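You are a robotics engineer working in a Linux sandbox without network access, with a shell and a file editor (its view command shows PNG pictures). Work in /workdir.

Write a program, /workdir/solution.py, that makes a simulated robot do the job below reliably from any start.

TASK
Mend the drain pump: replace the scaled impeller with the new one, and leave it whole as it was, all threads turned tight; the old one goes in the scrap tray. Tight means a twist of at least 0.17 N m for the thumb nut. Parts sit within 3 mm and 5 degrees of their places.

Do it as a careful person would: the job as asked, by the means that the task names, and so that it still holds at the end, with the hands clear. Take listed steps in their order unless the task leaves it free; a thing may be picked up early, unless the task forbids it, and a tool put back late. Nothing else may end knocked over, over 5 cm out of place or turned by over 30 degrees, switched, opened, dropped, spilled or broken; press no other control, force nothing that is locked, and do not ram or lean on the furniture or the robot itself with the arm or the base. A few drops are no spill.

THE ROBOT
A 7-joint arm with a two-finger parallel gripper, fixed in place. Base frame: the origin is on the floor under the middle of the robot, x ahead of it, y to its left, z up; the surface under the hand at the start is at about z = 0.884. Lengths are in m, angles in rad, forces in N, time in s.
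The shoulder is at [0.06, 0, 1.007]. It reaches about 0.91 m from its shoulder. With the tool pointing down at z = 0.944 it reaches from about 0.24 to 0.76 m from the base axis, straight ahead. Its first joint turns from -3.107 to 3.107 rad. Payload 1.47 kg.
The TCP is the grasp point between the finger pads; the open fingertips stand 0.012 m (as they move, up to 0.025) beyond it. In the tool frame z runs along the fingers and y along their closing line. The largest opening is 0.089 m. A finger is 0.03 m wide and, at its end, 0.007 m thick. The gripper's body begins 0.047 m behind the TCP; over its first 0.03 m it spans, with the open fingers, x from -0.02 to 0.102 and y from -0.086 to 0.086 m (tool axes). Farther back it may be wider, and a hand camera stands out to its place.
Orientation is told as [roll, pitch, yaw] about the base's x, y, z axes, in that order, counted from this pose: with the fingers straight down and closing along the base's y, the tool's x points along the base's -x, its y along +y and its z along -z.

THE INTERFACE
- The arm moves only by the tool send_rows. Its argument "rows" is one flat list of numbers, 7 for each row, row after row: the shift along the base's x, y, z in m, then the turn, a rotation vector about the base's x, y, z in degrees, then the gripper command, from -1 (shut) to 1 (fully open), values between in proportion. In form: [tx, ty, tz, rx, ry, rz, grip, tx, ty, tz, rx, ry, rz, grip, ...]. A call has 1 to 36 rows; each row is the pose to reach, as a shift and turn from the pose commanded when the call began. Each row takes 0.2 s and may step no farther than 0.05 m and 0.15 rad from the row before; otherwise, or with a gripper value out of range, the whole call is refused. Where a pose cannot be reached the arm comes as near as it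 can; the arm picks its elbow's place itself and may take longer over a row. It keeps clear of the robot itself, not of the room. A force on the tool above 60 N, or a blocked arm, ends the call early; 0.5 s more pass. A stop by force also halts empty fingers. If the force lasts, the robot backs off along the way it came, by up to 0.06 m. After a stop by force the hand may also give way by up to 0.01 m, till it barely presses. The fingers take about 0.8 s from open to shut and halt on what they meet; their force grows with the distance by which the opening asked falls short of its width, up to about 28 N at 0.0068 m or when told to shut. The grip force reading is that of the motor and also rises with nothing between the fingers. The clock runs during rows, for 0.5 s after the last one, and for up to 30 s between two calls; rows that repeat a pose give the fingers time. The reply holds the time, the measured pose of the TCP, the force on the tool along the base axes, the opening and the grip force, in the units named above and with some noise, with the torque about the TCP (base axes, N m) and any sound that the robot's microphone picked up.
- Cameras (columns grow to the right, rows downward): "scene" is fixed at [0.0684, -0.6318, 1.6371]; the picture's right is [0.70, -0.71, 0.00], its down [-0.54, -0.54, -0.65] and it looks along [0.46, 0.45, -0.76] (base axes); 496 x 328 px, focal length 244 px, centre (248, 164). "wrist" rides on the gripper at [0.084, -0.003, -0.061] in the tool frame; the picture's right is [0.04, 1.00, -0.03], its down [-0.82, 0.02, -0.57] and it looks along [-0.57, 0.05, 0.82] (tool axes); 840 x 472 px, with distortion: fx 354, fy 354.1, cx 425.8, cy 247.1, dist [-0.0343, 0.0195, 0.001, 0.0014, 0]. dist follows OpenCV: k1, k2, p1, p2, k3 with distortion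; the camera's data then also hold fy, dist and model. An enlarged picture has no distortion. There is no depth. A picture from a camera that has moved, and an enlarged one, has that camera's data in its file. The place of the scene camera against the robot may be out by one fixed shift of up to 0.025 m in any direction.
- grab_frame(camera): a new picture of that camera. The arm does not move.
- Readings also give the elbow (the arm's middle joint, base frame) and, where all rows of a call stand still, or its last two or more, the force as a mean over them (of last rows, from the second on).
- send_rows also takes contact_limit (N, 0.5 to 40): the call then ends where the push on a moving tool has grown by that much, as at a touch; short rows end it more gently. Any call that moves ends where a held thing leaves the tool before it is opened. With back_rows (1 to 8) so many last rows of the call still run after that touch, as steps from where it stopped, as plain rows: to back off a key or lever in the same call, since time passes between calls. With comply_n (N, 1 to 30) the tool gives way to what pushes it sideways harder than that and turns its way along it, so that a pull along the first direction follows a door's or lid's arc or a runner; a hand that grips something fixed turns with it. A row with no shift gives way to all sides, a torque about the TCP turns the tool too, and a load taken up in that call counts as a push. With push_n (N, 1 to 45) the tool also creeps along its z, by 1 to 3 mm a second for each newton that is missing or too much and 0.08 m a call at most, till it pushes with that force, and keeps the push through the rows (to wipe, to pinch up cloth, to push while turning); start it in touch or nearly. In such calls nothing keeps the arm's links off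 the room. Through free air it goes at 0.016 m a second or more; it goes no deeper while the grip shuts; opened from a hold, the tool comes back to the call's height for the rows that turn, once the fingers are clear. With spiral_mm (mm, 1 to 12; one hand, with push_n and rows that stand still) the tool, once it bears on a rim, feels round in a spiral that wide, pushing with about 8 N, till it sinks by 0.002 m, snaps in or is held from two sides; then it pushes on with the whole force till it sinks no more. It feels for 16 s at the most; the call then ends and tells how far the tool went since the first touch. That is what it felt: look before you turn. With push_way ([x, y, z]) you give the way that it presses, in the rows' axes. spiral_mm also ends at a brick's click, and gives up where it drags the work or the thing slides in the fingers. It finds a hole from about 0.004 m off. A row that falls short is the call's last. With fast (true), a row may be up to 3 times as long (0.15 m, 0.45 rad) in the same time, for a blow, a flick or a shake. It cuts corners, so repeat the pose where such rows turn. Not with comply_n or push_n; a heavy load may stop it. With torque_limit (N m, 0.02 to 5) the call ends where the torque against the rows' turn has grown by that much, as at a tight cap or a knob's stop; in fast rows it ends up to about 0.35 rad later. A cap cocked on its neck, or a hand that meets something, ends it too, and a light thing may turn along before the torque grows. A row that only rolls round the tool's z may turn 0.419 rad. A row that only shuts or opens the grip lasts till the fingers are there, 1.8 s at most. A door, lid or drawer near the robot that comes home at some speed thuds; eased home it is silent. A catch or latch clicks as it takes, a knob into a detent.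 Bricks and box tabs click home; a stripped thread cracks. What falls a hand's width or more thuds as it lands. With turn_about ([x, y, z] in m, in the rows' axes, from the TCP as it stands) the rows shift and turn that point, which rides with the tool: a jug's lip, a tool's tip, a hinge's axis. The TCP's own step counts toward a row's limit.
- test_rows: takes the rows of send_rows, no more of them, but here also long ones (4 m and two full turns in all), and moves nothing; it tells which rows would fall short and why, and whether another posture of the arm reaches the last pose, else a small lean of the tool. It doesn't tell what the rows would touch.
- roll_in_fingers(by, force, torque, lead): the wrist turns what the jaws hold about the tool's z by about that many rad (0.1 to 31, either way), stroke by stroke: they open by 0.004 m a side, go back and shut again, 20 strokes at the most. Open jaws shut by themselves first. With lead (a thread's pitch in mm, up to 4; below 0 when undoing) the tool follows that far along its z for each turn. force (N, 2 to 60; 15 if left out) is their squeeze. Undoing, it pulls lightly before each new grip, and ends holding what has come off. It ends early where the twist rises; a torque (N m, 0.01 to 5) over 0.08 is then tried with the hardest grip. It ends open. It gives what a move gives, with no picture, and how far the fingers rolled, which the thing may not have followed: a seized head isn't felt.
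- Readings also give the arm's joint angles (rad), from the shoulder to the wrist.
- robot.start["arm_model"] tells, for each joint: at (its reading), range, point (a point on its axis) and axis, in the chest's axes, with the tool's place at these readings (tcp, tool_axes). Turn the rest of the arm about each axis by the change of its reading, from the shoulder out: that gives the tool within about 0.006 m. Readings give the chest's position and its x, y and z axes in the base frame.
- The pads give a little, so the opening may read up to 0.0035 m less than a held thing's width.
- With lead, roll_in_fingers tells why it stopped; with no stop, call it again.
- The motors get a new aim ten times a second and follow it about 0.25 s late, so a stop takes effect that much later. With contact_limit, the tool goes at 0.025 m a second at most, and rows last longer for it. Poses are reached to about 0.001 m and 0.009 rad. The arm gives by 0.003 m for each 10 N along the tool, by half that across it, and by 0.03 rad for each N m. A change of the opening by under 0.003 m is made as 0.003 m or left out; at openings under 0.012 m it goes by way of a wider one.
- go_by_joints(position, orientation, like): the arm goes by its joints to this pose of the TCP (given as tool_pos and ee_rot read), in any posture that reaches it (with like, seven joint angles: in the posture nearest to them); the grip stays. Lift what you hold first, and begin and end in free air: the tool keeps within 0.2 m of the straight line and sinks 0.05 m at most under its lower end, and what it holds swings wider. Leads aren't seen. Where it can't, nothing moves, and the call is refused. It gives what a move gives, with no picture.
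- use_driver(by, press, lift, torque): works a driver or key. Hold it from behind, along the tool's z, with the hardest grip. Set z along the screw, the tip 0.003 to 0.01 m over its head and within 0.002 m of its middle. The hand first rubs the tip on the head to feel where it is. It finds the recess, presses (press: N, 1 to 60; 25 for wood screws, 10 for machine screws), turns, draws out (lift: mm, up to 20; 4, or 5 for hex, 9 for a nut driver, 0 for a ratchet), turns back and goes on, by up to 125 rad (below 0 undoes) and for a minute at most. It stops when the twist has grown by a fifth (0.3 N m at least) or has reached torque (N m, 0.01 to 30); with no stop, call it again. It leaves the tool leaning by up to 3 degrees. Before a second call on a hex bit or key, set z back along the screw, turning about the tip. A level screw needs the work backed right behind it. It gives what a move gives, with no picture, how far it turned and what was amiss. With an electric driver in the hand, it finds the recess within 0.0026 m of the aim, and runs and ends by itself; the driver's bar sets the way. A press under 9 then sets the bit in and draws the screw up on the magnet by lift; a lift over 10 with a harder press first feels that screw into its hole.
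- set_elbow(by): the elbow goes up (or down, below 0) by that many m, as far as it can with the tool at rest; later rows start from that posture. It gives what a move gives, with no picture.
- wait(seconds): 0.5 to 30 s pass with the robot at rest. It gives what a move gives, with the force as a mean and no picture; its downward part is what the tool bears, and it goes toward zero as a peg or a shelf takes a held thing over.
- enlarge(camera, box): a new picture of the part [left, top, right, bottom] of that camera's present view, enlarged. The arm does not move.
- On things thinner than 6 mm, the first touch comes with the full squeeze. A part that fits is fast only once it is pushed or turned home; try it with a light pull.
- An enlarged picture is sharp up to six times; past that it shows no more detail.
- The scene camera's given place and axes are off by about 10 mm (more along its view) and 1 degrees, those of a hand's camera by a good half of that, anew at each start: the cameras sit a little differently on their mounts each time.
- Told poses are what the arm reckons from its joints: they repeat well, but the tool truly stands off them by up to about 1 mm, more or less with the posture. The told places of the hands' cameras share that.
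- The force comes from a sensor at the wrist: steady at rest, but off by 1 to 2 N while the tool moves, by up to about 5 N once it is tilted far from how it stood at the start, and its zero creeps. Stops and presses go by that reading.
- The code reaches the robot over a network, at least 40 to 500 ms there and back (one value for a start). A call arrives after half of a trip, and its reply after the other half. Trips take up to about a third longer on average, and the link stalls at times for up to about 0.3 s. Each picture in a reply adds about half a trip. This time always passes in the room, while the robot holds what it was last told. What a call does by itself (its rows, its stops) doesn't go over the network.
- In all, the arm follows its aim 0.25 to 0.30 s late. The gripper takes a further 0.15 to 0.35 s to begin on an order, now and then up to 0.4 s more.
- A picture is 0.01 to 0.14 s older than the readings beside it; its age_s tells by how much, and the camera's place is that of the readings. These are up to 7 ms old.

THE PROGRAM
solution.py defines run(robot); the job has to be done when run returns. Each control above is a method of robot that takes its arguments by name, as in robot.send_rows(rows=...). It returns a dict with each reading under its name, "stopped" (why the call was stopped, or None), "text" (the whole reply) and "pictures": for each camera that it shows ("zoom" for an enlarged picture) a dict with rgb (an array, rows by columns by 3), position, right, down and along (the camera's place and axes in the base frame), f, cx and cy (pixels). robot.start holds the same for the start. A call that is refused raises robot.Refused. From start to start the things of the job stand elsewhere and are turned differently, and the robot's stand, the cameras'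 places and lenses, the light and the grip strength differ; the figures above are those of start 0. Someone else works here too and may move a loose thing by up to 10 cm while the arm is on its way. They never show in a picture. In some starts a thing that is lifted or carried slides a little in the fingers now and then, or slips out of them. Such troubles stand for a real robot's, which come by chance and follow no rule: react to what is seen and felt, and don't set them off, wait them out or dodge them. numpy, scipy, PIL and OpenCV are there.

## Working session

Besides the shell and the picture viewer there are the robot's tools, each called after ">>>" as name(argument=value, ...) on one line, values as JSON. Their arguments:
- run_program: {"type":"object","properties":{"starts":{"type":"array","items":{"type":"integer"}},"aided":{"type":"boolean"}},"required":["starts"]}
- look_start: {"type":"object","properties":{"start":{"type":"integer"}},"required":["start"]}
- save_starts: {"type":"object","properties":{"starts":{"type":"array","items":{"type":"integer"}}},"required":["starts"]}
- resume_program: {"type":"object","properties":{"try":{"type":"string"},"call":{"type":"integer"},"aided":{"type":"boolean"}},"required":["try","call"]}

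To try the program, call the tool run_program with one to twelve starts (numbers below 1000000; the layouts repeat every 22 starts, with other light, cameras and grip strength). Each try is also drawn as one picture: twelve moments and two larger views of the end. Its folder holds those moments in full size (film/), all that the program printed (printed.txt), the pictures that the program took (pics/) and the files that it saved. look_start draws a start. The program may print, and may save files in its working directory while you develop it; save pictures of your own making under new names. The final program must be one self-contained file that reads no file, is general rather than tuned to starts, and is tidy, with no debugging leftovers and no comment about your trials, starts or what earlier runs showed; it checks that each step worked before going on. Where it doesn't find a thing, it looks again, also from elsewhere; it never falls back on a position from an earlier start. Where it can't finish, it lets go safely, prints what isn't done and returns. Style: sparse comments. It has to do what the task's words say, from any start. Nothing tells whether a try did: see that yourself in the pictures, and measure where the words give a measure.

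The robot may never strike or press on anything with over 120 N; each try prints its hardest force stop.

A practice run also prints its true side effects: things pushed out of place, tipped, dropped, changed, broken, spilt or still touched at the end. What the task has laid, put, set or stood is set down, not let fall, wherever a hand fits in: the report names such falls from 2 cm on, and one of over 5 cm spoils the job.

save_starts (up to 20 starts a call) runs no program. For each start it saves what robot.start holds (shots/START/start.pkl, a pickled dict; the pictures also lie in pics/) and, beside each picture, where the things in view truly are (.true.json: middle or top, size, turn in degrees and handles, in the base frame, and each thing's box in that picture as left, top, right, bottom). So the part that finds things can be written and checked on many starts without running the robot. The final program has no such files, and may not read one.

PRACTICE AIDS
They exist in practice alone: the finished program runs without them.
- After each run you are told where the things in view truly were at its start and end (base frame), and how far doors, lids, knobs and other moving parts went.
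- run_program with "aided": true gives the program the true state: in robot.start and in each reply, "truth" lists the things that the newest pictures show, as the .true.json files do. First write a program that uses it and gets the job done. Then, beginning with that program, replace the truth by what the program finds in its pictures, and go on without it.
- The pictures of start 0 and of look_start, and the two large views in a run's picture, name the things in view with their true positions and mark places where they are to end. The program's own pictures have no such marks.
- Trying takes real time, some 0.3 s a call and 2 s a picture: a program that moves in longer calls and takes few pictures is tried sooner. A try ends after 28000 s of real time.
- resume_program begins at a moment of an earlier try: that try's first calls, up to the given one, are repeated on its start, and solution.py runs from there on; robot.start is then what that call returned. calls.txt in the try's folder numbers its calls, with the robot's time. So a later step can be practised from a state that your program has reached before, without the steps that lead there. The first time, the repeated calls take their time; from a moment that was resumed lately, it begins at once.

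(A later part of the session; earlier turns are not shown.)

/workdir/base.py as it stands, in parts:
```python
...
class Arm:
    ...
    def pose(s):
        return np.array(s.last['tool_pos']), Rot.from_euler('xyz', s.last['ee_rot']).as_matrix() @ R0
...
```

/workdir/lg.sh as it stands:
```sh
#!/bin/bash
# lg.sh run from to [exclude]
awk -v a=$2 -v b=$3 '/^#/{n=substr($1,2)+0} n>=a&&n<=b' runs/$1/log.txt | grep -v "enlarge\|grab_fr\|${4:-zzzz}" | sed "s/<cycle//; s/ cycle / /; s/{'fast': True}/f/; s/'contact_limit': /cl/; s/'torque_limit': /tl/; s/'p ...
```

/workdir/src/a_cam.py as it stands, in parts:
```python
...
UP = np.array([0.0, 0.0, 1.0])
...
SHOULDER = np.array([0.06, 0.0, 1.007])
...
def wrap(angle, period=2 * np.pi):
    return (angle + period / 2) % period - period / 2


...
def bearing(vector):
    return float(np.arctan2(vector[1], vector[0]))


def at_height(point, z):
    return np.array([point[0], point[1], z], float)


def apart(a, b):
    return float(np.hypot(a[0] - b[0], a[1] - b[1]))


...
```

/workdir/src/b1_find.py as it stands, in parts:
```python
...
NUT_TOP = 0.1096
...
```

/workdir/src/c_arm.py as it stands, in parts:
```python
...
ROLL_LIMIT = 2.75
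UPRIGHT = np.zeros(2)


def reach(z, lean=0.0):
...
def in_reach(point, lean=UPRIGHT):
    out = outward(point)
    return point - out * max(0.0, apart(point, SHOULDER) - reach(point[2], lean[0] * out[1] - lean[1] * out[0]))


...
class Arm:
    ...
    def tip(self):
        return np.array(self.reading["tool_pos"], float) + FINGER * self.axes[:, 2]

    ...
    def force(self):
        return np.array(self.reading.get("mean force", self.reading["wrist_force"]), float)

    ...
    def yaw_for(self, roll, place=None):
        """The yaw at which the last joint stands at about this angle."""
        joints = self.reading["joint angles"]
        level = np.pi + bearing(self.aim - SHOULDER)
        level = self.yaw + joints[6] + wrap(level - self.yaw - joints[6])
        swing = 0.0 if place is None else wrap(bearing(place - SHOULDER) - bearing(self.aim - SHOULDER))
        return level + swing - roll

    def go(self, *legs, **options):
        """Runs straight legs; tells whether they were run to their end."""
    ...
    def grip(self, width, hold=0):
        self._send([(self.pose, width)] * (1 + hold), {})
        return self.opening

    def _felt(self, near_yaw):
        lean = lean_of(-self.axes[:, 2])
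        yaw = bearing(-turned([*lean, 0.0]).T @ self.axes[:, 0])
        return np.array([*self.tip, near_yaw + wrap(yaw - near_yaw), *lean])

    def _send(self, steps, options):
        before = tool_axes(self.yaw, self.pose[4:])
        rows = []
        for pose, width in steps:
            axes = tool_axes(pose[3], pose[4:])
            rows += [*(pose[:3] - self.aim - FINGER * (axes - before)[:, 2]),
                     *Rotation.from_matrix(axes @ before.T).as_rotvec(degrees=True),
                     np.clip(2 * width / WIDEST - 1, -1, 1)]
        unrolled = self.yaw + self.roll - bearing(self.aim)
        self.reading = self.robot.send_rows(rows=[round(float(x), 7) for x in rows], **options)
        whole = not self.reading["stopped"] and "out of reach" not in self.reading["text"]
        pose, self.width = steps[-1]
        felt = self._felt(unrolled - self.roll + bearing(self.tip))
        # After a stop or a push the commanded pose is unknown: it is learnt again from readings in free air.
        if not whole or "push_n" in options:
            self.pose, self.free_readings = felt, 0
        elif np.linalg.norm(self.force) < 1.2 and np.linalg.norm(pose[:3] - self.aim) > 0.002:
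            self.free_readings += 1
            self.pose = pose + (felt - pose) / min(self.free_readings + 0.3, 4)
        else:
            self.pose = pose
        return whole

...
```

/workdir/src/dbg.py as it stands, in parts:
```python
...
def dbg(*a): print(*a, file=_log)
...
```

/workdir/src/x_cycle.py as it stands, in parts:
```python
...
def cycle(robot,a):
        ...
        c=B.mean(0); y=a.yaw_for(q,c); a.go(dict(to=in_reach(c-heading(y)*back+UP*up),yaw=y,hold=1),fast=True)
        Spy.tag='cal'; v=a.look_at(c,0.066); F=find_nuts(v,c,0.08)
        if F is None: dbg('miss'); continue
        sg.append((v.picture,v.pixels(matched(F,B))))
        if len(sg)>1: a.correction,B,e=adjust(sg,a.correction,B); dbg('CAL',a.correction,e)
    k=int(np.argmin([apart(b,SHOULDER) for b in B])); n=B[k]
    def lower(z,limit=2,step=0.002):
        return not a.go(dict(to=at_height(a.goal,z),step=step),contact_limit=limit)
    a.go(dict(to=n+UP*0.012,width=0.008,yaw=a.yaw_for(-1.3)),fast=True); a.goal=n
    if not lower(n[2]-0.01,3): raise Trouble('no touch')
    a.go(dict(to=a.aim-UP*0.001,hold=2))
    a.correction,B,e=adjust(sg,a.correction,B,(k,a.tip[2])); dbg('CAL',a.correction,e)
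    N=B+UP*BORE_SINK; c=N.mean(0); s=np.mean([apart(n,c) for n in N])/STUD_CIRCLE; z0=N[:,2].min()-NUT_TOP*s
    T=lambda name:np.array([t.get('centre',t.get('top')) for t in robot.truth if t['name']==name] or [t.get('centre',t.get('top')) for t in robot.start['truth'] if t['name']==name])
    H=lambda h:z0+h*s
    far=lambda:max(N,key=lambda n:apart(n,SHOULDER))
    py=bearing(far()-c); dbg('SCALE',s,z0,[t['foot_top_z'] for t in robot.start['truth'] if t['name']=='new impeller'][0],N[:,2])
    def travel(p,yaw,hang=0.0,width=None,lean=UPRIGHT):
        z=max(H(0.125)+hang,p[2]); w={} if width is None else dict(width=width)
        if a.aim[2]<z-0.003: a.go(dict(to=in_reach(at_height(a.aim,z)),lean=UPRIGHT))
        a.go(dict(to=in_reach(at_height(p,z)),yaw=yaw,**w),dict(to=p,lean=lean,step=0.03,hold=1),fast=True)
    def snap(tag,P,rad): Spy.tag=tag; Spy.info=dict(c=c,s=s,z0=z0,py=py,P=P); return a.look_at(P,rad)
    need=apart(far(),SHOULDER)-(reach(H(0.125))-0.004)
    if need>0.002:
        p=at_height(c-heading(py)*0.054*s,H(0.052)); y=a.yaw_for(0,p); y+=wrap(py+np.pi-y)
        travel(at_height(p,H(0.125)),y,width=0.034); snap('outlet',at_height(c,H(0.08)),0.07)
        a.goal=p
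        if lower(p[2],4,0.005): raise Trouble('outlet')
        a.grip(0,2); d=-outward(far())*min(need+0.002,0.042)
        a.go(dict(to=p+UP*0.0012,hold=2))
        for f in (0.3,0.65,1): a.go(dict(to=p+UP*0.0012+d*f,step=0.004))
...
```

View /workdir/view/a.png

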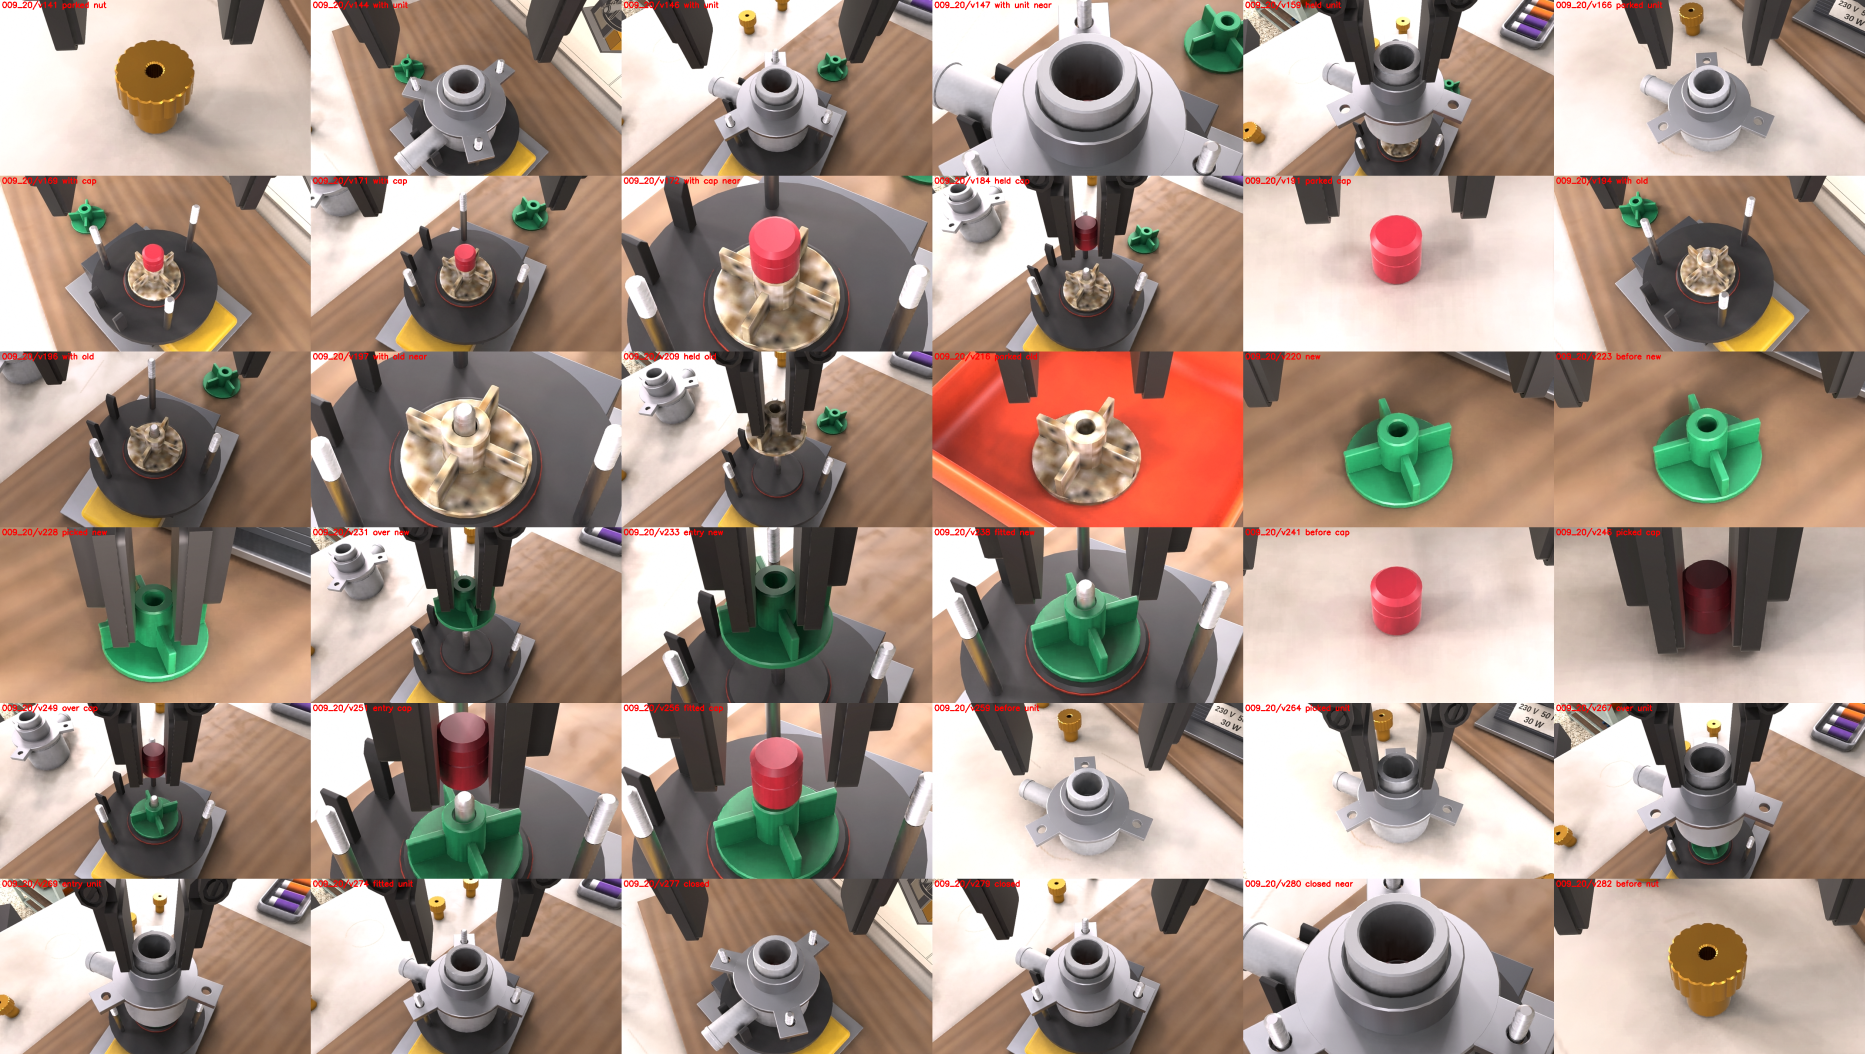

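```bash
cd /workdir && for s in 17 9; do echo == $s; n=$(grep "picked nut" runs/009_start$s/log.txt | head -1 | cut -c2-4); ./lg.sh 009_start$s $n 480 "travel\|park\|pick\|o 3[01].. g0\|stroke  p.* M" | sed 's/ o 2.*g2.//; s/ p [-0-9.]* [-0-9.]*//' | awk '/y-?[0-9.]+ M/ && !/stroke/ {printf "%s ", $NF; next} {print}'; done; grep -h "heard\|FIT" runs/009*/log.txt | sed 's/ p .* o / /' | cut -c1-90 | tr '\n' ';'
```

```text
== 17
#263 t414 1000.5 y-1.06 F 0.2 0.5 -0.5 Tz 0.02
#264 t415 lower {cl2} 998.2 y-1.06 F 0.4 0.2 -0.7 Tz 0.01 STOP4
NUT 7.1
0.0017 NUT 0.7
#266 t436 f 990.8 y-0.03 F -8.2 1.5 4.8 Tz 0.03
#268 t442 stroke 988.9 y-1.05 M -4.1 -0.4 0.9 Tz 0.02
#269 t446 stroke f 988.8 y0.04 F 3.2 -0.7 1.8 Tz 0.03
#272 t451 stroke 988.6 y-1.05 M -3.1 0.3 0.8 Tz 0.01
#273 t454 stroke f 988.6 y0.03 F 2.3 -1.2 1.1 Tz 0.03
#275 t460 stroke 989.3 y-1.06 M -2.3 0.1 0.4 Tz 0.01
#276 t463 stroke f 988.4 y0.03 F -3.2 0.1 0.1 Tz 0.04
#279 t469 stroke 988.3 y-1.05 M -1.6 -0.1 0.3 Tz 0.00
#280 t480 stroke {tl0.08} 987.8 y0.93 F -2.9 -0.7 0.1 Tz 0.04
#282 t485 stroke 988.9 y-1.06 M -1.5 0.2 0.2 Tz 0.01
#283 t493 stroke {tl0.08} 988.5 y0.93 F -3.0 -0.5 -0.2 Tz 0.02
#285 t498 stroke 988.8 y-1.06 M -2.0 0.2 0.2 Tz 0.05
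#286 t506 stroke {tl0.08} 988.2 y0.93 F -0.2 -0.4 -0.1 Tz 0.01
#288 t511 stroke 988.4 y-1.05 M -1.6 0.2 0.1 Tz -0.01
#289 t516 stroke {tl0.08} 988.3 y-2.29 F -1.5 -0.7 -0.4 Tz -0.03 STOP12
 TRUTH pump motor [0.573, -0.249, 0.93] y-115 t0;
0.00 #293 t519 stroke 991.7 y-2.65 M 0.8 -0.9 -0.2 Tz 0.00
#294 t520 stroke 991.7 y-2.67 F -1.5 -0.4 2.3 Tz 0.06
0.08 0.07 0.08 0.08 0.08 0.06 0.07 0.07 0.07 0.06 0.08 0.09 0.10 0.15 0.16 0.15 0.19 0.15 0.12 0.12 0.15 0.13 0.13 0.15 0.14  TRUTH pump motor [0.572, -0.248, 0.93] y-115 t0;
#333 t566 1001.2 y-0.99 F 0.2 0.4 -0.8 Tz 0.02
#334 t568 lower {cl2} 997.7 y-0.99 F -0.1 0.3 -0.5 Tz 0.02 STOP4
NUT 6.6
0.0001, NUT 0.5
#336 t574 f 991.1 y0.09 F 0.0 0.1 -0.7 Tz 0.04
#338 t580 stroke 990.4 y-0.99 M -0.3 0.4 -0.2 Tz 0.00
#339 t583 stroke f 989.9 y0.08 F -2.8 -1.1 -0.2 Tz 0.08
#342 t588 stroke 990.1 y-0.99 M -0.7 -0.2 -0.3 Tz 0.03
#343 t592 stroke f 989.6 y0.09 F -0.2 -0.1 0.0 Tz 0.09
#345 t598 stroke 990.8 y-0.99 M 0.1 0.0 -0.4 Tz 0.01
#346 t601 stroke f 990.0 y0.09 F 0.1 -0.3 -0.2 Tz 0.02
#349 t607 stroke 990.9 y-0.99 M -0.6 -0.1 -0.2 Tz 0.01
#350 t614 stroke {tl0.08} 990.6 y2.83 F 0.1 -0.2 -0.1 Tz 0.00 STOP22
 TRUTH pump motor [0.573, -0.248, 0.93] y-115 t0;
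0.01 #354 t619 stroke 991.2 y-2.58 M -0.4 0.7 0.1 Tz 0.03
#355 t620 stroke 991.2 y-2.60 F -2.3 0.5 -0.2 Tz 0.05
0.05 0.06 0.06 0.05 0.04 0.05 0.05 0.05 0.04 0.05 0.06 0.06 0.05 0.06 0.05 0.05 0.05 0.05 0.05 0.05 0.05 0.05 0.06 0.05 0.05  TRUTH pump motor [0.573, -0.248, 0.93] y-115 t0;
#394 t666 1001.1 y-0.93 F 0.2 0.0 -0.6 Tz 0.02
#395 t668 lower {cl2} 991.3 y-0.93 F 0.3 -0.3 0.4 Tz 0.02 STOP6
NUT 0.2
#396 t671 f 990.5 y0.14 F -2.9 -1.3 -1.0 Tz 0.05
#398 t677 stroke 990.8 y-0.93 M -1.2 -0.4 0.2 Tz 0.03
#399 t680 stroke f 990.5 y0.15 F -3.1 -1.5 -0.1 Tz 0.05
#402 t686 stroke 990.9 y-0.93 M -0.8 -0.2 0.2 Tz 0.02
#403 t689 stroke f 990.4 y0.15 F -0.3 -0.9 0.2 Tz 0.01
#405 t695 stroke 990.8 y-0.93 M -0.7 -0.3 0.1 Tz 0.02
#406 t698 stroke f 990.2 y0.15 F -0.4 -0.8 0.0 Tz 0.01
#409 t704 stroke 991.3 y-0.94 M -0.8 -0.3 0.2 Tz 0.00
#410 t714 stroke {tl0.08} 990.9 y1.80 F 0.0 0.2 0.0 Tz -0.01 STOP31
 TRUTH pump motor [0.573, -0.247, 0.93] y-115 t0;
0.01 #414 t719 stroke 990.9 y-2.53 M 0.6 0.0 -0.1 Tz 0.02
#415 t720 stroke 990.9 y-2.55 F 0.1 0.0 0.0 Tz 0.09
0.03 0.05 0.04 0.05 0.04 0.04 0.05 0.05 0.05 0.05 0.05 0.04 0.05 0.05 0.04 0.05 0.06 0.05 0.04 0.04 0.05 0.05 0.06 0.04 0.06  TRUTH pump motor [0.573, -0.247, 0.93] y-115 t0;
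 TRUTH pump motor [0.573, -0.247, 0.93] y-115 t0;
== 9
#287 t568 1017.6 y-0.70 F -0.8 0.4 -1.0 Tz 0.00
#288 t570 lower {cl2} 1008.5 y-0.70 F -0.4 0.8 0.0 Tz -0.01 STOP6
NUT 0.5
#289 t574 f 1007.7 y0.39 F -0.4 0.3 -0.7 Tz 0.01
#291 t580 stroke 1008.4 y-0.69 M -0.8 0.6 -0.2 Tz 0.02
#292 t584 stroke f 1007.7 y0.39 F -0.3 -0.1 -0.3 Tz 0.00
#295 t590 stroke 1008.3 y-0.69 M -1.0 0.2 -0.1 Tz 0.00
#296 t594 stroke f 1007.7 y0.38 F -3.3 -0.6 -0.2 Tz 0.00
#298 t600 stroke 1007.8 y-0.69 M -1.3 0.2 -0.2 Tz 0.01
#299 t604 stroke f 1007.1 y0.39 F -0.4 0.1 0.1 Tz -0.02
#302 t612 stroke 1008.5 y-0.69 M -0.6 0.8 -0.4 Tz 0.00
#303 t620 stroke {tl0.08} 1008.0 y1.28 F -3.2 -0.4 -0.3 Tz 0.01
#305 t626 stroke 1008.3 y-0.69 M -1.2 0.2 -0.5 Tz 0.00
#306 t635 stroke {tl0.08} 1007.6 y1.29 F -0.6 0.6 0.0 Tz 0.00
#308 t641 stroke 1008.1 y-0.69 M -0.7 0.4 -0.2 Tz 0.00
#309 t652 stroke {tl0.08} 1007.5 y1.29 F -0.4 0.7 0.0 Tz -0.03
#311 t658 stroke 1007.9 y-0.69 M -0.9 0.5 -0.2 Tz -0.01
#312 t670 stroke {tl0.08} 1007.3 y1.29 F -0.4 0.3 0.1 Tz -0.03
#314 t676 stroke 1008.0 y-0.69 M -0.4 0.4 -0.3 Tz 0.01
#315 t680 stroke {tl0.08} 1007.6 y-1.71 F -0.6 0.0 -0.3 Tz -0.05 STOP9
 TRUTH pump motor [0.658, -0.06, 0.946] y-101 t0;
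-0.02 #319 t686 stroke 1008.0 y-2.29 M -0.4 0.2 -0.1 Tz -0.02
#320 t687 stroke 1008.0 y-2.31 F -0.1 -0.1 -0.3 Tz 0.03
0.02 -0.04 -0.06 0.01 0.03 0.02 0.03 0.01 0.01 0.02 0.01 0.02 0.01 0.02 0.03 0.03 0.03 0.06 0.07 0.06 0.08 0.07 0.06 0.06 0.05  TRUTH pump motor [0.658, -0.06, 0.946] y-101 t0;
#359 t746 1018.7 y-0.64 F -0.6 0.9 -0.7 Tz 0.00
#360 t748 lower {cl2} 1013.1 y-0.64 F -1.0 1.4 -1.2 Tz -0.01 STOP5
NUT 5.1
-0.0086 NUT -0.2
#362 t760 f 1006.7 y0.43 F -0.2 -4.0 2.4 Tz 0.03
#364 t766 stroke 1005.1 y-0.65 M -1.9 -1.3 -0.1 Tz -0.02
#365 t770 stroke f 1004.6 y0.44 F -1.0 2.7 -0.1 Tz 0.02
#368 t777 stroke 1007.5 y-0.65 M -1.0 0.5 3.7 Tz -0.01
#369 t780 stroke f 1006.7 y0.44 F -3.8 1.3 2.5 Tz 0.02
#370 t785 stroke f 1004.5 y-0.65 F 1.0 0.7 -2.4 Tz -0.11 o 31.2 g1
#371 t787 stroke 1005.2 y-0.65 M 1.0 2.4 -0.9 Tz -0.01
#372 t791 stroke f 1004.3 y0.43 F 1.7 1.5 0.1 Tz 0.04
#375 t798 stroke 1007.2 y-0.65 M 1.6 0.9 2.8 Tz -0.01
#376 t799 stroke {tl0.08} 1007.2 y-0.76 F 0.7 0.6 0.6 Tz -0.03 STOP3
 TRUTH pump motor [0.73, -0.053, 0.946] y102 t0;
0.02 #379 t803 stroke f 1007.6 y-2.25 F -4.6 2.4 -0.2 Tz 0.05 o 31.5 g2
#380 t805 stroke 1007.9 y-2.25 M -2.1 1.9 -0.1 Tz -0.03
#381 t806 stroke 1007.9 y-2.27 F -0.8 1.2 -0.1 Tz 0.07
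0.05 0.08 0.07 0.08 0.07 0.05 0.06 -0.02 0.04 0.06 0.04 0.07 0.06 0.05 0.06 0.05 0.07 0.07 0.06 -0.01 0.07 0.06 0.06 0.07 0.08 g1  TRUTH pump motor [0.737, -0.055, 0.946] y104 t0;
MOVED thumb nut [0.436 0.015 0.902] [ 0.4565 -0.0655 0.9069]
TROUBLE moved nut
g0  TRUTH new impeller [0.738, -0.056, 0.958] y-85 t0; pump housing [0.755, -0.051, 0.975] y103 t0; clamp plate [0.729, -0.058, 0.99] y104 t3; thumb nut 
#152 t302 travel<park  {'fast': True} 12.7 g28 q 0.8 2.72 heard: pop stops so far: 1, the ;#73 t147 travel<park  {'fast': True} 0.0 g23 q -0.0 2.50 heard: thud stopped in row 17: th;#150 t273 take<cycle   13.2 g28 q 2.1 0.73 heard: pop;FIT new 0.4;FIT new 0.4;FIT cap 0.2;FIT cap 0.1;FIT unit -0.6;FIT unit -0.8;#178 t349 take<cycle   13.5 g28 q 1.1 1.41 heard: pop;FIT new -0.2;FIT new -0.2;FIT cap 0.6;FIT cap 0.3;FIT unit 0.0;FIT unit 0.0;#173 t375 take<cycle   13.7 g28 q 2.2 0.88 heard: pop;FIT new 22.6;FIT new 0.1;FIT cap 0.5;FIT cap 0.3;FIT unit -0.6;FIT unit -0.6;
```

```bash
cd /workdir && ./lg.sh 009_start14 58 80 "o 3[01].. g0"; n=$(grep "gripped cap" runs/009_start10/log.txt | head -1 | cut -c2-4); ./lg.sh 009_start10 $((n-2)) $((n+14))
```

```text
#58 t115 stroke p 543.2 -424.7 995.1 y-0.29 M 0.1 -0.0 0.3 Tz 0.00 o 22.3 g28
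#59 t119 stroke f p 543.0 -424.7 995.8 y-1.16 F 0.3 0.2 0.2 Tz 0.01 o 22.0 g28
#61 t124 stroke p 543.1 -424.8 995.6 y-0.28 M 0.1 0.1 0.2 Tz 0.01 o 22.3 g27
#62 t128 stroke f p 543.1 -424.9 995.9 y-1.17 F -0.1 0.2 0.1 Tz 0.01 o 22.0 g28
#63 t129 p 543.2 -425.0 995.9 y-1.17 M -0.4 0.5 -3.9 Tz 0.02 o 22.0 g28
#64 t130 p 543.1 -424.9 995.9 y-1.17 F -0.7 0.4 0.2 Tz 0.01 o 22.0 g28
#66 t136 stroke p 543.2 -424.8 995.7 y-0.28 M -0.2 -0.3 0.1 Tz 0.01 o 22.3 g28
#67 t139 stroke f p 543.1 -425.0 996.0 y-1.16 F 0.1 -0.1 0.1 Tz 0.00 o 22.3 g28
#68 t140 p 543.3 -424.9 998.4 y-1.16 M -0.0 -0.0 -0.4 Tz 0.00 o 22.3 g28
#69 t142 {cl4} p 542.7 -425.1 1009.5 y-1.16 F -0.1 -0.2 -0.4 Tz 0.01 o 22.3 g28
#70 t143 p 543.0 -424.3 1025.6 y-1.16 F 0.0 0.0 -0.4 Tz 0.00 o 22.3 g28
SPOT [ 0.3812 -0.4881 0.8928] 0.03536783123876312
#72 t144 travel<park p 541.8 -424.0 1032.5 y-1.16 F 0.0 0.2 -0.5 Tz 0.00 o 22.3 g28
#73 t147 travel<park f p 381.0 -488.5 995.1 y-0.35 F 0.1 -0.7 -0.7 Tz 0.00 o 0.0 g23 heard: thud stopped in row 17: the held thing left the tool; the 
TROUBLE lost nut
#76 t149 p 381.2 -488.0 1100.1 y-0.35 M -0.1 0.1 0.7 Tz -0.01 o 0.0 g22
 TRUTH new impeller [0.538, -0.291, 0.901] y75 t0; pump housing [0.496, -0.4, 0.965] y-118 t0; clamp plate [0.518, -0.411, 0.978] y-118 t0; thumb nut 
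#140 t286 lower<take {cl4} p 614.7 53.7 964.4 y2.25 F 0.0 0.3 -0.4 Tz -0.01 o 24.0 g0
#141 t288 take p 615.0 54.0 964.7 y2.25 M 0.4 -0.2 0.0 Tz -0.01 o 13.2 g28
#143 t289 take p 615.0 53.9 964.7 y2.25 M 0.3 -0.1 -2.1 Tz 0.01 o 12.7 g28
#144 t291 take p 615.1 53.9 966.1 y2.25 M 0.1 -0.2 -4.4 Tz 0.00 o 12.7 g28
#145 t292 take p 615.1 53.8 967.9 y2.25 M 0.2 -0.1 -4.5 Tz 0.00 o 12.7 g28
#146 t293 take p 615.3 53.9 968.9 y2.25 M 0.2 0.1 -4.5 Tz 0.00 o 12.7 g28
#147 t295 take p 615.4 53.8 970.5 y2.25 M -0.0 -0.1 -4.2 Tz 0.00 o 12.7 g28
 TRUTH pump motor [0.615, 0.054, 0.945] y-80 t1;
#149 t297 take p 614.6 53.9 996.9 y2.25 M -0.3 0.3 -4.3 Tz 0.00 o 12.7 g28
SPOT [0.5748 0.26 0.8934] 0.026976132987639047
#151 t299 travel<park p 614.1 53.5 1021.7 y2.25 F 0.0 -0.2 -4.5 Tz 0.00 o 12.7 g28
#152 t302 travel<park f p 580.6 267.7 974.6 y1.11 F -1.1 -1.4 2.6 Tz 0.00 o 12.7 g28 heard: pop stops so far: 1, the hardest at 81 N STOP11
#154 t303 lower<park {cl2} p 579.3 268.7 974.5 y1.11 F -0.4 0.0 0.0 Tz -0.01 o 12.7 g28 stops so far: 1, the hardest at 81 N STOP2
DROP cap 78.6
#155 t305 park p 579.1 269.0 974.8 y1.11 M -0.3 -0.1 -0.2 Tz -0.01 o 24.0 g0 stops so far: 1, the hardest at 81 N
#156 t306 park p 578.8 268.7 1009.1 y1.11 F 0.1 0.4 0.0 Tz 0.00 o 24.0 g0 stops so far: 1, the hardest at 81 N
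```

```bash
cd /workdir && for s in 9 17; do n=$(grep "gripped cap" runs/009_start$s/log.txt | head -1 | cut -c2-4); ./lg.sh 009_start$s $((n-1)) $((n+4)); done; grep -h spiral runs/009*/log.txt | cut -c1-330 | sed 's/.*spiral_mm//' ; python3 - <<'E'
s=open('src/c_arm.py').read()
s=s.replace('''        # After a stop or a push the commanded pose is unknown: it is learnt again from readings in free air.
        if not whole or "push_n" in options:
            self.pose, self.free_readings = felt, 0
        elif np.linalg.norm(self.force) < 1.2 and np.linalg.norm(pose[:3] - self.aim) > 0.002:
''','''        moved = np.linalg.norm(pose[:3] - self.aim) > 0.002 or abs(pose[3] - self.yaw) > 0.3
        # After a stop or a push the commanded pose is unknown: it is learnt again from readings in free air.
        if not whole or "push_n" in options:
            self.pose, self.free_readings = felt, 0
            self.pose[2] -= GIVE * max(self.force[2], 0) * ("push_n" in options)
        elif moved and np.linalg.norm(self.force) < 1.5:
''').replace("UPRIGHT = np.zeros(2)\n","UPRIGHT = np.zeros(2)\nGIVE = 0.0003  # of the arm along the tool, for each newton\n")
open('src/c_arm.py','w').write(s)
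s=open('src/x_cycle.py').read()
s=s.replace("n+UP*0.012,width=0.008","in_reach(n+UP*0.022),width=0.008").replace("lower(n[2]-0.01,3)","lower(n[2]-0.03,3)")
open('src/x_cycle.py','w').write(s)
s=s[:s.index("    need=apart(far()")]+'''
    def state(n):
        snap('s',n,0.05); t=min([t for t in robot.truth if t['name']=='thumb nut'],key=lambda t:apart(t['centre'],n)); m=[t for t in robot.truth if t['name']=='clamp plate'][0]
        return t['yaw'],m['yaw']
    def test(n,h,sign,tag,steps=8,d=0.11):
        p=at_height(n,H(h)); y=a.yaw_for(0,p); y+=wrap(bearing(n-c)-y,np.pi)+sign*0.45
        a.go(dict(width=0.031,hold=1),dict(to=at_height(n,H(0.107))),dict(yaw=y),fast=True); a.goal=p
        if lower(p[2],3,0.003): dbg('RES touch',a.tip[2]-p[2]); a.go(dict(to=a.aim+UP*0.001))
        a.grip(0,2); out=[]
        for k in range(steps):
            a.go(dict(yaw=a.yaw-sign*d)); out.append(int(round(a.reading['ft_torque'][2]*100)))
        o=a.opening,a.reading['grip_force']; a.grip(0.031); st=state(n); dbg('RES',tag,out,st,o); return st[0]
    for n in sorted(N,key=lambda n:apart(n,SHOULDER))[:2]:
        travel(n+UP*0.008,a.yaw_for(0,n),width=0.031); y0=state(n)[0]; dbg('RES nut',y0,round((n[2]-H(NUT_TOP))*1e3,2))
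        for k in range(8):
            y1=test(n,0.099,1,'deep')
            if abs(wrap(y1-y0,360))<3: break
            y0=y1
        test(n,0.1056,1,'shallow',5)
        test(n,0.099,1,'deep',1); a.reading=robot.roll_in_fingers(by=0.5,force=30,torque=0.25,lead=0.8); dbg('RES roll',a.reading['text'].split('\\n')[-1][:300],state(n)); a.pose=a._felt(a.yaw); a.free_readings=0
        test(n,0.099,-1,'undo',10,0.05)
    a.go(dict(to=a.aim+UP*0.03))
'''
open('src/x_tight.py','w').write(s)
E
cat src/a_cam.py src/b1_find.py src/c_arm.py src/dbg.py src/x_tight.py > solution.py && python3 -c "import solution"
```

```text
#170 t371 take p 658.3 -59.1 970.8 y1.89 M -0.8 0.4 0.2 Tz 0.00 o 13.7 g28
#172 t373 take p 658.3 -59.1 970.8 y1.89 M -0.1 -0.0 -3.9 Tz -0.01 o 13.7 g28
#173 t375 take p 658.3 -59.1 974.3 y1.89 M -0.7 0.6 -0.6 Tz 0.01 o 13.7 g28 heard: pop
#174 t376 take p 658.2 -59.3 976.0 y1.89 M -0.6 0.5 -0.4 Tz -0.01 o 13.7 g28
#175 t378 take p 658.2 -58.9 976.9 y1.89 M -0.3 0.7 -0.3 Tz 0.00 o 13.7 g28
#146 t269 take p 572.9 -248.0 955.3 y1.66 M 0.0 0.1 -0.1 Tz 0.01 o 13.2 g28
#148 t270 take p 572.9 -248.0 955.3 y1.66 M 0.8 -0.7 -4.3 Tz 0.01 o 13.2 g28
#149 t272 take p 572.9 -248.0 955.3 y1.66 M 0.6 -0.6 -7.7 Tz 0.01 o 13.2 g28
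#150 t273 take p 573.5 -247.9 960.5 y1.66 M -0.1 0.2 -0.0 Tz 0.01 o 13.2 g28 heard: pop
#151 t274 take p 573.3 -248.0 961.3 y1.66 M 0.1 0.2 -0.2 Tz 0.00 o 13.2 g28
': 3} p 536.2 -267.8 991.8 r -0.014 0.000 -1.11 M -0.3 -0.3 2.9 Tz 0.03 o 22.8 g27 q 2.1 -2.79 the tool went since the first touch: [-0.0063, 0.0017, -0.0002]
': 3} p 606.6 -264.5 991.6 r 0.005 -0.003 -0.99 M -1.3 0.1 1.9 Tz 0.01 o 24.8 g28 q 2.2 -2.88 the tool went since the first touch: [-0.0002, 0.0001, -0.0062] stopped in row 6: it sank and bears again, or is held from two sides; the commanded pose is now the measured o
': 3} p 496.3 -388.6 1001.5 r -0.002 0.002 -1.26 M -0.1 -0.2 2.7 Tz 0.02 o 25.5 g27 q 0.4 -2.50 the tool went since the first touch: [-0.0016, -0.0014, -0.0062] stopped in row 6: it sank and bears again, or is held from two sides; the commanded pose is now the measured o
': 3} p 694.2 -75.9 1007.8 r 0.004 -0.003 -0.65 M -0.9 1.0 2.8 Tz 0.01 o 23.9 g28 q 2.2 -2.88 the tool went since the first touch: [-0.0018, -0.0086, -0.0001]
```

>>> run_program(starts=[0,1,3,17], aided=true)

```text
start 0: the program ran to its end; ended at 245 s after 224 calls; force stops 0; side effects: none; picture: runs/010_start0/film.png
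truly, at the start (base frame, m): new impeller middle [0.531, -0.337, 0.902], turned 22.0 degrees; pump housing middle [0.411, -0.401, 0.967], turned -128.0 degrees; clamp plate middle [0.432, -0.417, 0.981], turned -128.0 degrees; thumb nut middle [0.455, -0.435, 0.99], turned 60.0 degrees; thumb nut middle [0.431, -0.376, 0.989], turned -128.0 degrees; thumb nut middle [0.391, -0.427, 0.989], turned -128.0 degrees; pump scrap top [0.355, -0.587, 0.897], turned 45.0 degrees
truly, at the end (base frame, m): pump housing middle [0.389, -0.419, 0.967], turned -127.0 degrees; clamp plate middle [0.41, -0.435, 0.981], turned -127.0 degrees; shaft cap middle [0.404, -0.43, 0.968], turned -127.0 degrees; thumb nut middle [0.433, -0.452, 0.99], turned 61.0 degrees; thumb nut middle [0.408, -0.393, 0.989], turned -160.0 degrees; thumb nut middle [0.37, -0.445, 0.989], turned -126.0 degrees; pump scrap top [0.354, -0.587, 0.897], turned 45.0 degrees; pump motor middle [0.404, -0.43, 0.939], turned -127.0 degrees; pump parts board middle [0.445, -0.419, 0.888], turned -135.0 degrees; scrap tray middle [0.354, -0.587, 0.905], turned 45.0 degrees; dosing cup middle [0.435, -0.679, 0.917], turned -135.0 degrees; pump leaflet middle [0.69, -0.551, 1.017], turned -134.0 degrees; measuring jug middle [0.467, -0.788, 0.949], turned -30.0 degrees
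truly, parts that move: lantern battery lid turns from 0 (shut) to 85 (open) degrees: -0 at the start, -0 to -0 on the way, -0 at the end; lantern switch turns from 0 (shut) to 60 (open) degrees: -0 at the start, -0 to -0 on the way, -0 at the end

start 1: the program ran to its end; ended at 239 s after 209 calls; force stops 0; side effects: pump motor was pushed out of place; picture: runs/010_start1/film.png
truly, at the start (base frame, m): new impeller middle [0.458, -0.529, 0.892], turned 20.0 degrees; pump housing middle [0.311, -0.55, 0.957], turned -160.0 degrees; clamp plate middle [0.32, -0.575, 0.97], turned -160.0 degrees; thumb nut middle [0.341, -0.539, 0.979], turned -160.0 degrees; thumb nut middle [0.281, -0.561, 0.979], turned -160.0 degrees; pump scrap top [0.171, -0.707, 0.887], turned 39.0 degrees; rechargeable battery middle [0.573, -0.358, 0.885], turned -151.0 degrees; rechargeable battery middle [0.601, -0.342, 0.885], turned -151.0 degrees; battery tray middle [0.615, -0.334, 0.882], turned -151.0 degrees; pump motor middle [0.317, -0.568, 0.929], turned -160.0 degrees; rechargeable battery middle [0.629, -0.326, 0.885], turned -151.0 degrees; rechargeable battery middle [0.656, -0.311, 0.885], turned -151.0 degrees; pump parts board middle [0.319, -0.589, 0.879], turned -149.0 degrees
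truly, at the end (base frame, m): new impeller middle [0.458, -0.529, 0.892], turned 20.0 degrees; pump housing middle [0.255, -0.536, 0.956], turned -49.0 degrees; clamp plate middle [0.275, -0.519, 0.969], turned -49.0 degrees; thumb nut middle [0.296, -0.5, 0.978], turned 91.0 degrees; thumb nut middle [0.234, -0.512, 0.977], turned -49.0 degrees; thumb nut middle [0.276, -0.56, 0.978], turned -76.0 degrees; pump motor middle [0.269, -0.525, 0.928], turned -49.0 degrees; pump parts board middle [0.319, -0.589, 0.879], turned -149.0 degrees; pump leaflet middle [0.527, -0.766, 1.007], turned -151.0 degrees; rechargeable battery middle [0.573, -0.358, 0.885], turned -151.0 degrees; rechargeable battery middle [0.601, -0.342, 0.885], turned -151.0 degrees; battery tray middle [0.615, -0.334, 0.882], turned -151.0 degrees; rechargeable battery middle [0.629, -0.326, 0.885], turned -151.0 degrees; rechargeable battery middle [0.656, -0.311, 0.885], turned -151.0 degrees; lantern battery lid middle [0.756, -0.532, 0.924], turned to -0.0 degrees (shut 0.0, open 85.0); lantern switch middle [0.745, -0.487, 0.888], turned to -0.0 degrees (shut 0.0, open 60.0)
truly, parts that move: lantern battery lid turns from 0 (shut) to 85 (open) degrees: -0 at the start, -0 to -0 on the way, -0 at the end; lantern switch turns from 0 (shut) to 60 (open) degrees: -0 at the start, -0 to -0 on the way, -0 at the end

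start 3: the program ran to its end; ended at 179 s after 142 calls; force stops 0; side effects: none; picture: runs/010_start3/film.png
truly, at the start (base frame, m): new impeller middle [0.213, 0.554, 0.902], turned 36.0 degrees; pump housing middle [0.34, 0.544, 0.966], turned -53.0 degrees; clamp plate middle [0.36, 0.559, 0.979], turned -53.0 degrees; thumb nut middle [0.383, 0.576, 0.988], turned 92.0 degrees; thumb nut middle [0.321, 0.569, 0.987], turned -53.0 degrees; thumb nut middle [0.358, 0.518, 0.987], turned -53.0 degrees; pump scrap top [0.524, 0.488, 0.896], turned 136.0 degrees; pump motor middle [0.354, 0.555, 0.939], turned -53.0 degrees
truly, at the end (base frame, m): new impeller middle [0.213, 0.554, 0.902], turned 36.0 degrees; pump housing middle [0.359, 0.55, 0.966], turned -91.0 degrees; clamp plate middle [0.385, 0.55, 0.979], turned -91.0 degrees; shaft cap middle [0.377, 0.55, 0.967], turned -91.0 degrees; thumb nut middle [0.414, 0.549, 0.988], turned 54.0 degrees; thumb nut middle [0.359, 0.582, 0.987], turned -91.0 degrees; thumb nut middle [0.359, 0.518, 0.987], turned -105.0 degrees; scaled impeller middle [0.377, 0.55, 0.95], turned -91.0 degrees; pump motor middle [0.377, 0.55, 0.939], turned -91.0 degrees; pump parts board middle [0.353, 0.576, 0.888], turned -44.0 degrees; pump leaflet middle [0.477, 0.828, 1.016], turned -44.0 degrees; dosing cup middle [0.613, 0.573, 0.916], turned -44.0 degrees; lantern switch middle [0.154, 0.846, 0.897], turned to -0.0 degrees (shut 0.0, open 60.0); lantern battery lid middle [0.17, 0.89, 0.933], turned to -0.0 degrees (shut 0.0, open 85.0); camping lantern middle [0.18, 0.941, 0.985], turned -15.0 degrees
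truly, parts that move: lantern switch turns from 0 (shut) to 60 (open) degrees: -0 at the start, -0 to -0 on the way, -0 at the end; lantern battery lid turns from 0 (shut) to 85 (open) degrees: -0 at the start, -0 to -0 on the way, -0 at the end

start 17: the program ran to its end; ended at 314 s after 296 calls; force stops 0; side effects: none; picture: runs/010_start17/film.png
truly, at the start (base frame, m): new impeller middle [0.441, -0.252, 0.892], turned -160.0 degrees; pump housing middle [0.556, -0.24, 0.959], turned -115.0 degrees; clamp plate middle [0.58, -0.251, 0.972], turned -115.0 degrees; thumb nut middle [0.607, -0.263, 0.981], turned 122.0 degrees; thumb nut middle [0.57, -0.21, 0.981], turned -8.0 degrees; thumb nut middle [0.543, -0.269, 0.981], turned -49.0 degrees; pump scrap top [0.486, -0.447, 0.887], turned -22.0 degrees
truly, at the end (base frame, m): new impeller middle [0.441, -0.252, 0.892], turned -160.0 degrees; pump housing middle [0.556, -0.24, 0.959], turned -116.0 degrees; clamp plate middle [0.58, -0.251, 0.972], turned -115.0 degrees; shaft cap middle [0.573, -0.248, 0.96], turned -115.0 degrees; thumb nut middle [0.607, -0.264, 0.981], turned 120.0 degrees; thumb nut middle [0.57, -0.21, 0.98], turned 159.0 degrees; thumb nut middle [0.542, -0.269, 0.981], turned -76.0 degrees; scaled impeller middle [0.573, -0.248, 0.942], turned -115.0 degrees; pump scrap top [0.486, -0.447, 0.887], turned -22.0 degrees; pump motor middle [0.573, -0.248, 0.93], turned -115.0 degrees; pump parts board middle [0.561, -0.253, 0.878], turned -121.0 degrees; scrap tray middle [0.486, -0.447, 0.895], turned -22.0 degrees; dosing cup middle [0.615, -0.508, 0.906], turned -121.0 degrees; pump leaflet middle [0.855, -0.307, 1.006], turned -121.0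 degrees; measuring jug middle [0.63, -0.607, 0.939], turned -16.0 degrees; laundry soap middle [0.501, -0.63, 0.891], turned -130.0 degrees
truly, parts that move: lantern battery lid turns from 0 (shut) to 85 (open) degrees: -0 at the start, -0 to -0 on the way, -0 at the end; lantern switch turns from 0 (shut) to 60 (open) degrees: -0 at the start, -0 to -0 on the way, -0 at the end
```

```bash
cd /workdir && for s in 0 1 3 17; do echo == $s; grep "RES\|roll_in" runs/010_start$s/log.txt | sed 's/RES //; s/.*roll_in_fingers.* q / /' | cut -c1-260; done; ./lg.sh 010_start3 22 31
```

```text
== 0
nut -127.0 0.0
deep [7, 16, 24, 22, 27, 13, 30, 30] (-175.0, -148.0) (0.0245, 28.1)
touch 0.004500215156542975
deep [10, 26, 21, 22, 26, 25, 10, 23] (135.0, 163.0) (0.024, 27.9)
deep [14, 24, 12, 16, 16, 24, 23, 12] (84.0, 114.0) (0.0231, 27.8)
deep [30, 14, 22, 20, 23, 25, 17, 16] (36.0, 67.0) (0.0228, 28.7)
deep [26, 27, 32, 22, 18, 25, 30, 18] (-8.0, 25.0) (0.0228, 27.5)
touch 0.0043999101577884
deep [19, 32, 21, 16, 22, 13, 21, 19] (-53.0, -19.0) (0.0228, 28.1)
deep [24, 7, 22, 8, 9, 13, 15, 14] (-98.0, -65.0) (0.0228, 27.7)
deep [15, 17, 16, 21, 18, 22, 13, 15] (-144.0, -109.0) (0.0228, 27.3)
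shallow [14, 17, 22, 10, 10] (-170.0, -135.0) (0.0228, 28.4)
deep [21] (-176.0, -141.0) (0.0245, 27.6)
 -0.1 1.06 fingers rolled: 0.506 strokes: 1
roll strokes: 1 (160.0, -165.0)
undo [-18, -15, -10, -5, -14, -17, -27, -13, -17, -25] (-172.0, -139.0) (0.024, 27.7)
nut -138.0 0.1
touch 0.010200178557015827
deep [1, 0, 1, 0, 0, 1, 1, 1] (-129.0, -129.0) (0.0, 21.6)
touch 0.008300105357137655
deep [3, 0, 1, 1, 0, 1, 0, 1] (-129.0, -129.0) (0.0, 20.9)
shallow [16, 0, 2, 2, 2] (-126.0, -126.0) (0.0, 20.5)
touch 0.004700056557544574
deep [0] (-126.0, -127.0) (0.0, 23.0)
 -0.0 -1.65 fingers rolled: 0.0 strokes: 0 stopped: the jaws are shut, and hold nothing
roll stopped: the jaws are shut, and hold nothing (-126.0, -127.0)
touch 0.010299958957674438
undo [1, 1, 2, 2, 1, 1, 1, 0, 1, 1] (-126.0, -127.0) (0.0, 22.2)
== 1
nut -160.0 0.0
deep [9, 12, 6, -4, 15, 22, 23, 20] (170.0, -165.0) (0.0227, 28.2)
deep [15, 7, 12, 20, 22, 17, 18, 12] (125.0, 151.0) (0.0227, 27.7)
deep [13, 23, 6, 8, -4, 11, 10, 9] (80.0, 107.0) (0.0227, 27.8)
touch 0.00415567901473568
deep [17, 5, 19, 5, 18, 26, 21, 8] (35.0, 63.0) (0.0227, 28.5)
deep [17, 17, 18, 15, 24, -1, 26, 18] (-10.0, 19.0) (0.0227, 27.7)
deep [12, 21, 10, 24, 27, 21, 21, 24] (-55.0, -25.0) (0.0227, 27.7)
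touch 0.004256069413434371
deep [21, 16, 12, 25, 12, 14, 18, 32] (-97.0, -61.0) (0.0232, 28.0)
deep [38, 37, 19, 24, 18, 6, 3, -8] (-104.0, -61.0) (0.0227, 28.2)
touch 0.002144558536996577
shallow [0, 0, 0, -1, 0] (-103.0, -61.0) (0.0, 22.6)
touch 0.008355679014735662
deep [0] (-103.0, -61.0) (0.0, 22.8)
 0.4 -1.27 fingers rolled: 0.0 strokes: 0 stopped: the jaws are shut, and hold nothing
roll stopped: the jaws are shut, and hold nothing (-103.0, -61.0)
undo [-17, -20, -16, -17, -19, -18, -18, -18, -17, -13] (-76.0, -49.0) (0.0227, 28.2)
nut 91.0 0.11
deep [0, -1, 0, 0, 0, 0, 0, -1] (91.0, -49.0) (0.0, 22.5)
shallow [0, 0, 0, 0, 1] (91.0, -49.0) (0.0, 22.6)
deep [0] (91.0, -49.0) (0.0, 22.2)
 0.0 0.83 fingers rolled: 0.0 strokes: 0 stopped: the jaws are shut, and hold nothing
roll stopped: the jaws are shut, and hold nothing (91.0, -49.0)
undo [0, 1, 0, 1, 0, 0, 0, 1, 1, 0] (91.0, -49.0) (0.0, 22.7)
== 3
nut -53.0 0.0
deep [13, 9, 2, 3, 15, 19, 24, 29] (-84.0, -53.0) (0.0224, 28.3)
deep [27, 17, 19, 1, 15, 19, 12, 24] (-128.0, -92.0) (0.0228, 28.0)
touch 0.004681614241776488
deep [38, 32, 26, 20, 14, 6, -4, 23] (-129.0, -92.0) (0.0224, 27.1)
shallow [30, 34, 28, 21, 12] (-130.0, -92.0) (0.0241, 27.9)
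touch 0.004581724041474278
deep [22] (-130.0, -92.0) (0.0224, 27.7)
 0.5 -0.83 fingers rolled: 0.0 strokes: 2 stopped: the twist at the wrist rose to the torque asked for
roll stopped: the twist at the wrist rose to the torque asked for (-130.0, -92.0)
undo [-23, -32, -35, -30, -25, -23, -16, -15, -14, -15] (-105.0, -91.0) (0.0228, 28.4)
nut -91.0 0.12
deep [0, 0, 1, 1, 0, 0, 0, 1] (-91.0, -91.0) (0.0, 22.8)
shallow [1, 1, 1, 1, 1] (-91.0, -91.0) (0.0, 22.8)
deep [1] (-91.0, -91.0) (0.0, 23.0)
 0.2 1.26 fingers rolled: 0.0 strokes: 0 stopped: the jaws are shut, and hold nothing
roll stopped: the jaws are shut, and hold nothing (-91.0, -91.0)
undo [1, 0, 0, 0, 0, 0, 0, 0, 0, 0] (-91.0, -91.0) (0.0, 23.0)
== 17
nut -8.0 0.0
deep [2, 0, 2, 2, 2, 1, 2, 2] (-59.0, -115.0) (0.0248, 27.9)
deep [3, 1, 2, 3, 1, 2, 0, 2] (-109.0, -115.0) (0.0248, 28.4)
deep [4, 5, 5, 7, 9, 11, 14, 14] (-159.0, -115.0) (0.0248, 27.9)
deep [15, 16, 27, 9, 18, 15, 12, 2] (178.0, -115.0) (0.0236, 27.6)
deep [2, 24, 27, 26, 33, 25, 25, 23] (155.0, -115.0) (0.0248, 28.1)
deep [27, 22, 19, 14, 3, 25, 34, 26] (147.0, -115.0) (0.024, 27.9)
deep [29, 32, 21, 19, 9, 2, 13, 34] (143.0, -115.0) (0.0236, 27.8)
deep [41, 32, 38, 26, 19, 14, 6, 20] (138.0, -115.0) (0.0232, 27.9)
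shallow [23, 43, 32, 29, 24] (134.0, -115.0) (0.0248, 27.7)
deep [1] (134.0, -115.0) (0.0236, 28.3)
 0.1 0.82 fingers rolled: 0.017 strokes: 2 stopped: the twist at the wrist rose to the torque asked for
roll stopped: the twist at the wrist rose to the torque asked for (134.0, -115.0)
undo [-30, -19, -17, -22, -21, -22, -16, -18, -14, -17] (159.0, -115.0) (0.024, 27.9)
nut -49.0 0.68
deep [-1, 2, 2, 2, 2, 1, 2, 1] (-100.0, -115.0) (0.0232, 27.9)
deep [1, 1, 1, 3, 1, 3, 2, 1] (-149.0, -115.0) (0.0232, 28.0)
deep [1, 1, 4, 2, 6, 2, 4, 4] (160.0, -115.0) (0.024, 27.4)
deep [2, 5, 4, 5, 4, 5, 4, 5] (110.0, -115.0) (0.0244, 28.1)
deep [1, 5, 7, 5, 8, 5, 4, 6] (60.0, -115.0) (0.0248, 28.0)
deep [6, 4, 7, 5, 6, 7, 8, 10] (9.0, -115.0) (0.0248, 27.8)
deep [8, 8, 12, 7, 10, 10, 10, 13] (-41.0, -115.0) (0.0248, 27.5)
deep [11, 10, 8, 7, 16, 29, 22, 25] (-91.0, -115.0) (0.0244, 27.7)
shallow [27, 19, 24, 17, 15] (-100.0, -115.0) (0.0248, 27.6)
deep [37] (-102.0, -115.0) (0.0232, 27.4)
 0.3 -1.40 fingers rolled: 0.017 strokes: 2 stopped: the twist at the wrist rose to the torque asked for
roll stopped: the twist at the wrist rose to the torque asked for (-104.0, -115.0)
undo [-23, -14, -28, -17, -17, -10, -10, -19, -15, -17] (-76.0, -115.0) (0.0232, 27.6)
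#22 t34 test p 357.9 517.6 990.7 y-1.11 F -0.4 -0.1 0.1 Tz 0.13 o 24.1 g28
#23 t35 test p 357.7 518.0 990.7 y-1.22 F 0.7 1.2 -0.1 Tz 0.09 o 24.1 g28
#24 t36 test p 357.8 517.8 990.6 y-1.33 F -0.3 -0.2 0.1 Tz 0.02 o 23.5 g27
#25 t37 test p 357.8 517.8 990.6 y-1.44 F 0.1 0.4 0.0 Tz 0.03 o 22.8 g27
#26 t38 test p 357.8 517.8 990.6 y-1.55 F 0.0 0.0 0.0 Tz 0.15 o 22.4 g27
#27 t39 test p 357.8 517.8 990.6 y-1.66 F 0.2 -0.1 -0.1 Tz 0.19 o 22.4 g28
#28 t40 test p 357.7 517.8 990.6 y-1.76 F 0.2 0.0 -0.1 Tz 0.24 o 22.4 g28
#29 t40 test p 357.8 517.9 990.6 y-1.87 F 0.4 0.0 -0.3 Tz 0.29 o 22.4 g28
#30 t42 test p 357.8 517.9 990.6 y-1.88 M 0.1 -0.0 -0.2 Tz 0.01 o 30.9 g0
RES deep [13, 9, 2, 3, 15, 19, 24, 29] (-84.0, -53.0) (0.0224, 28.3)
```

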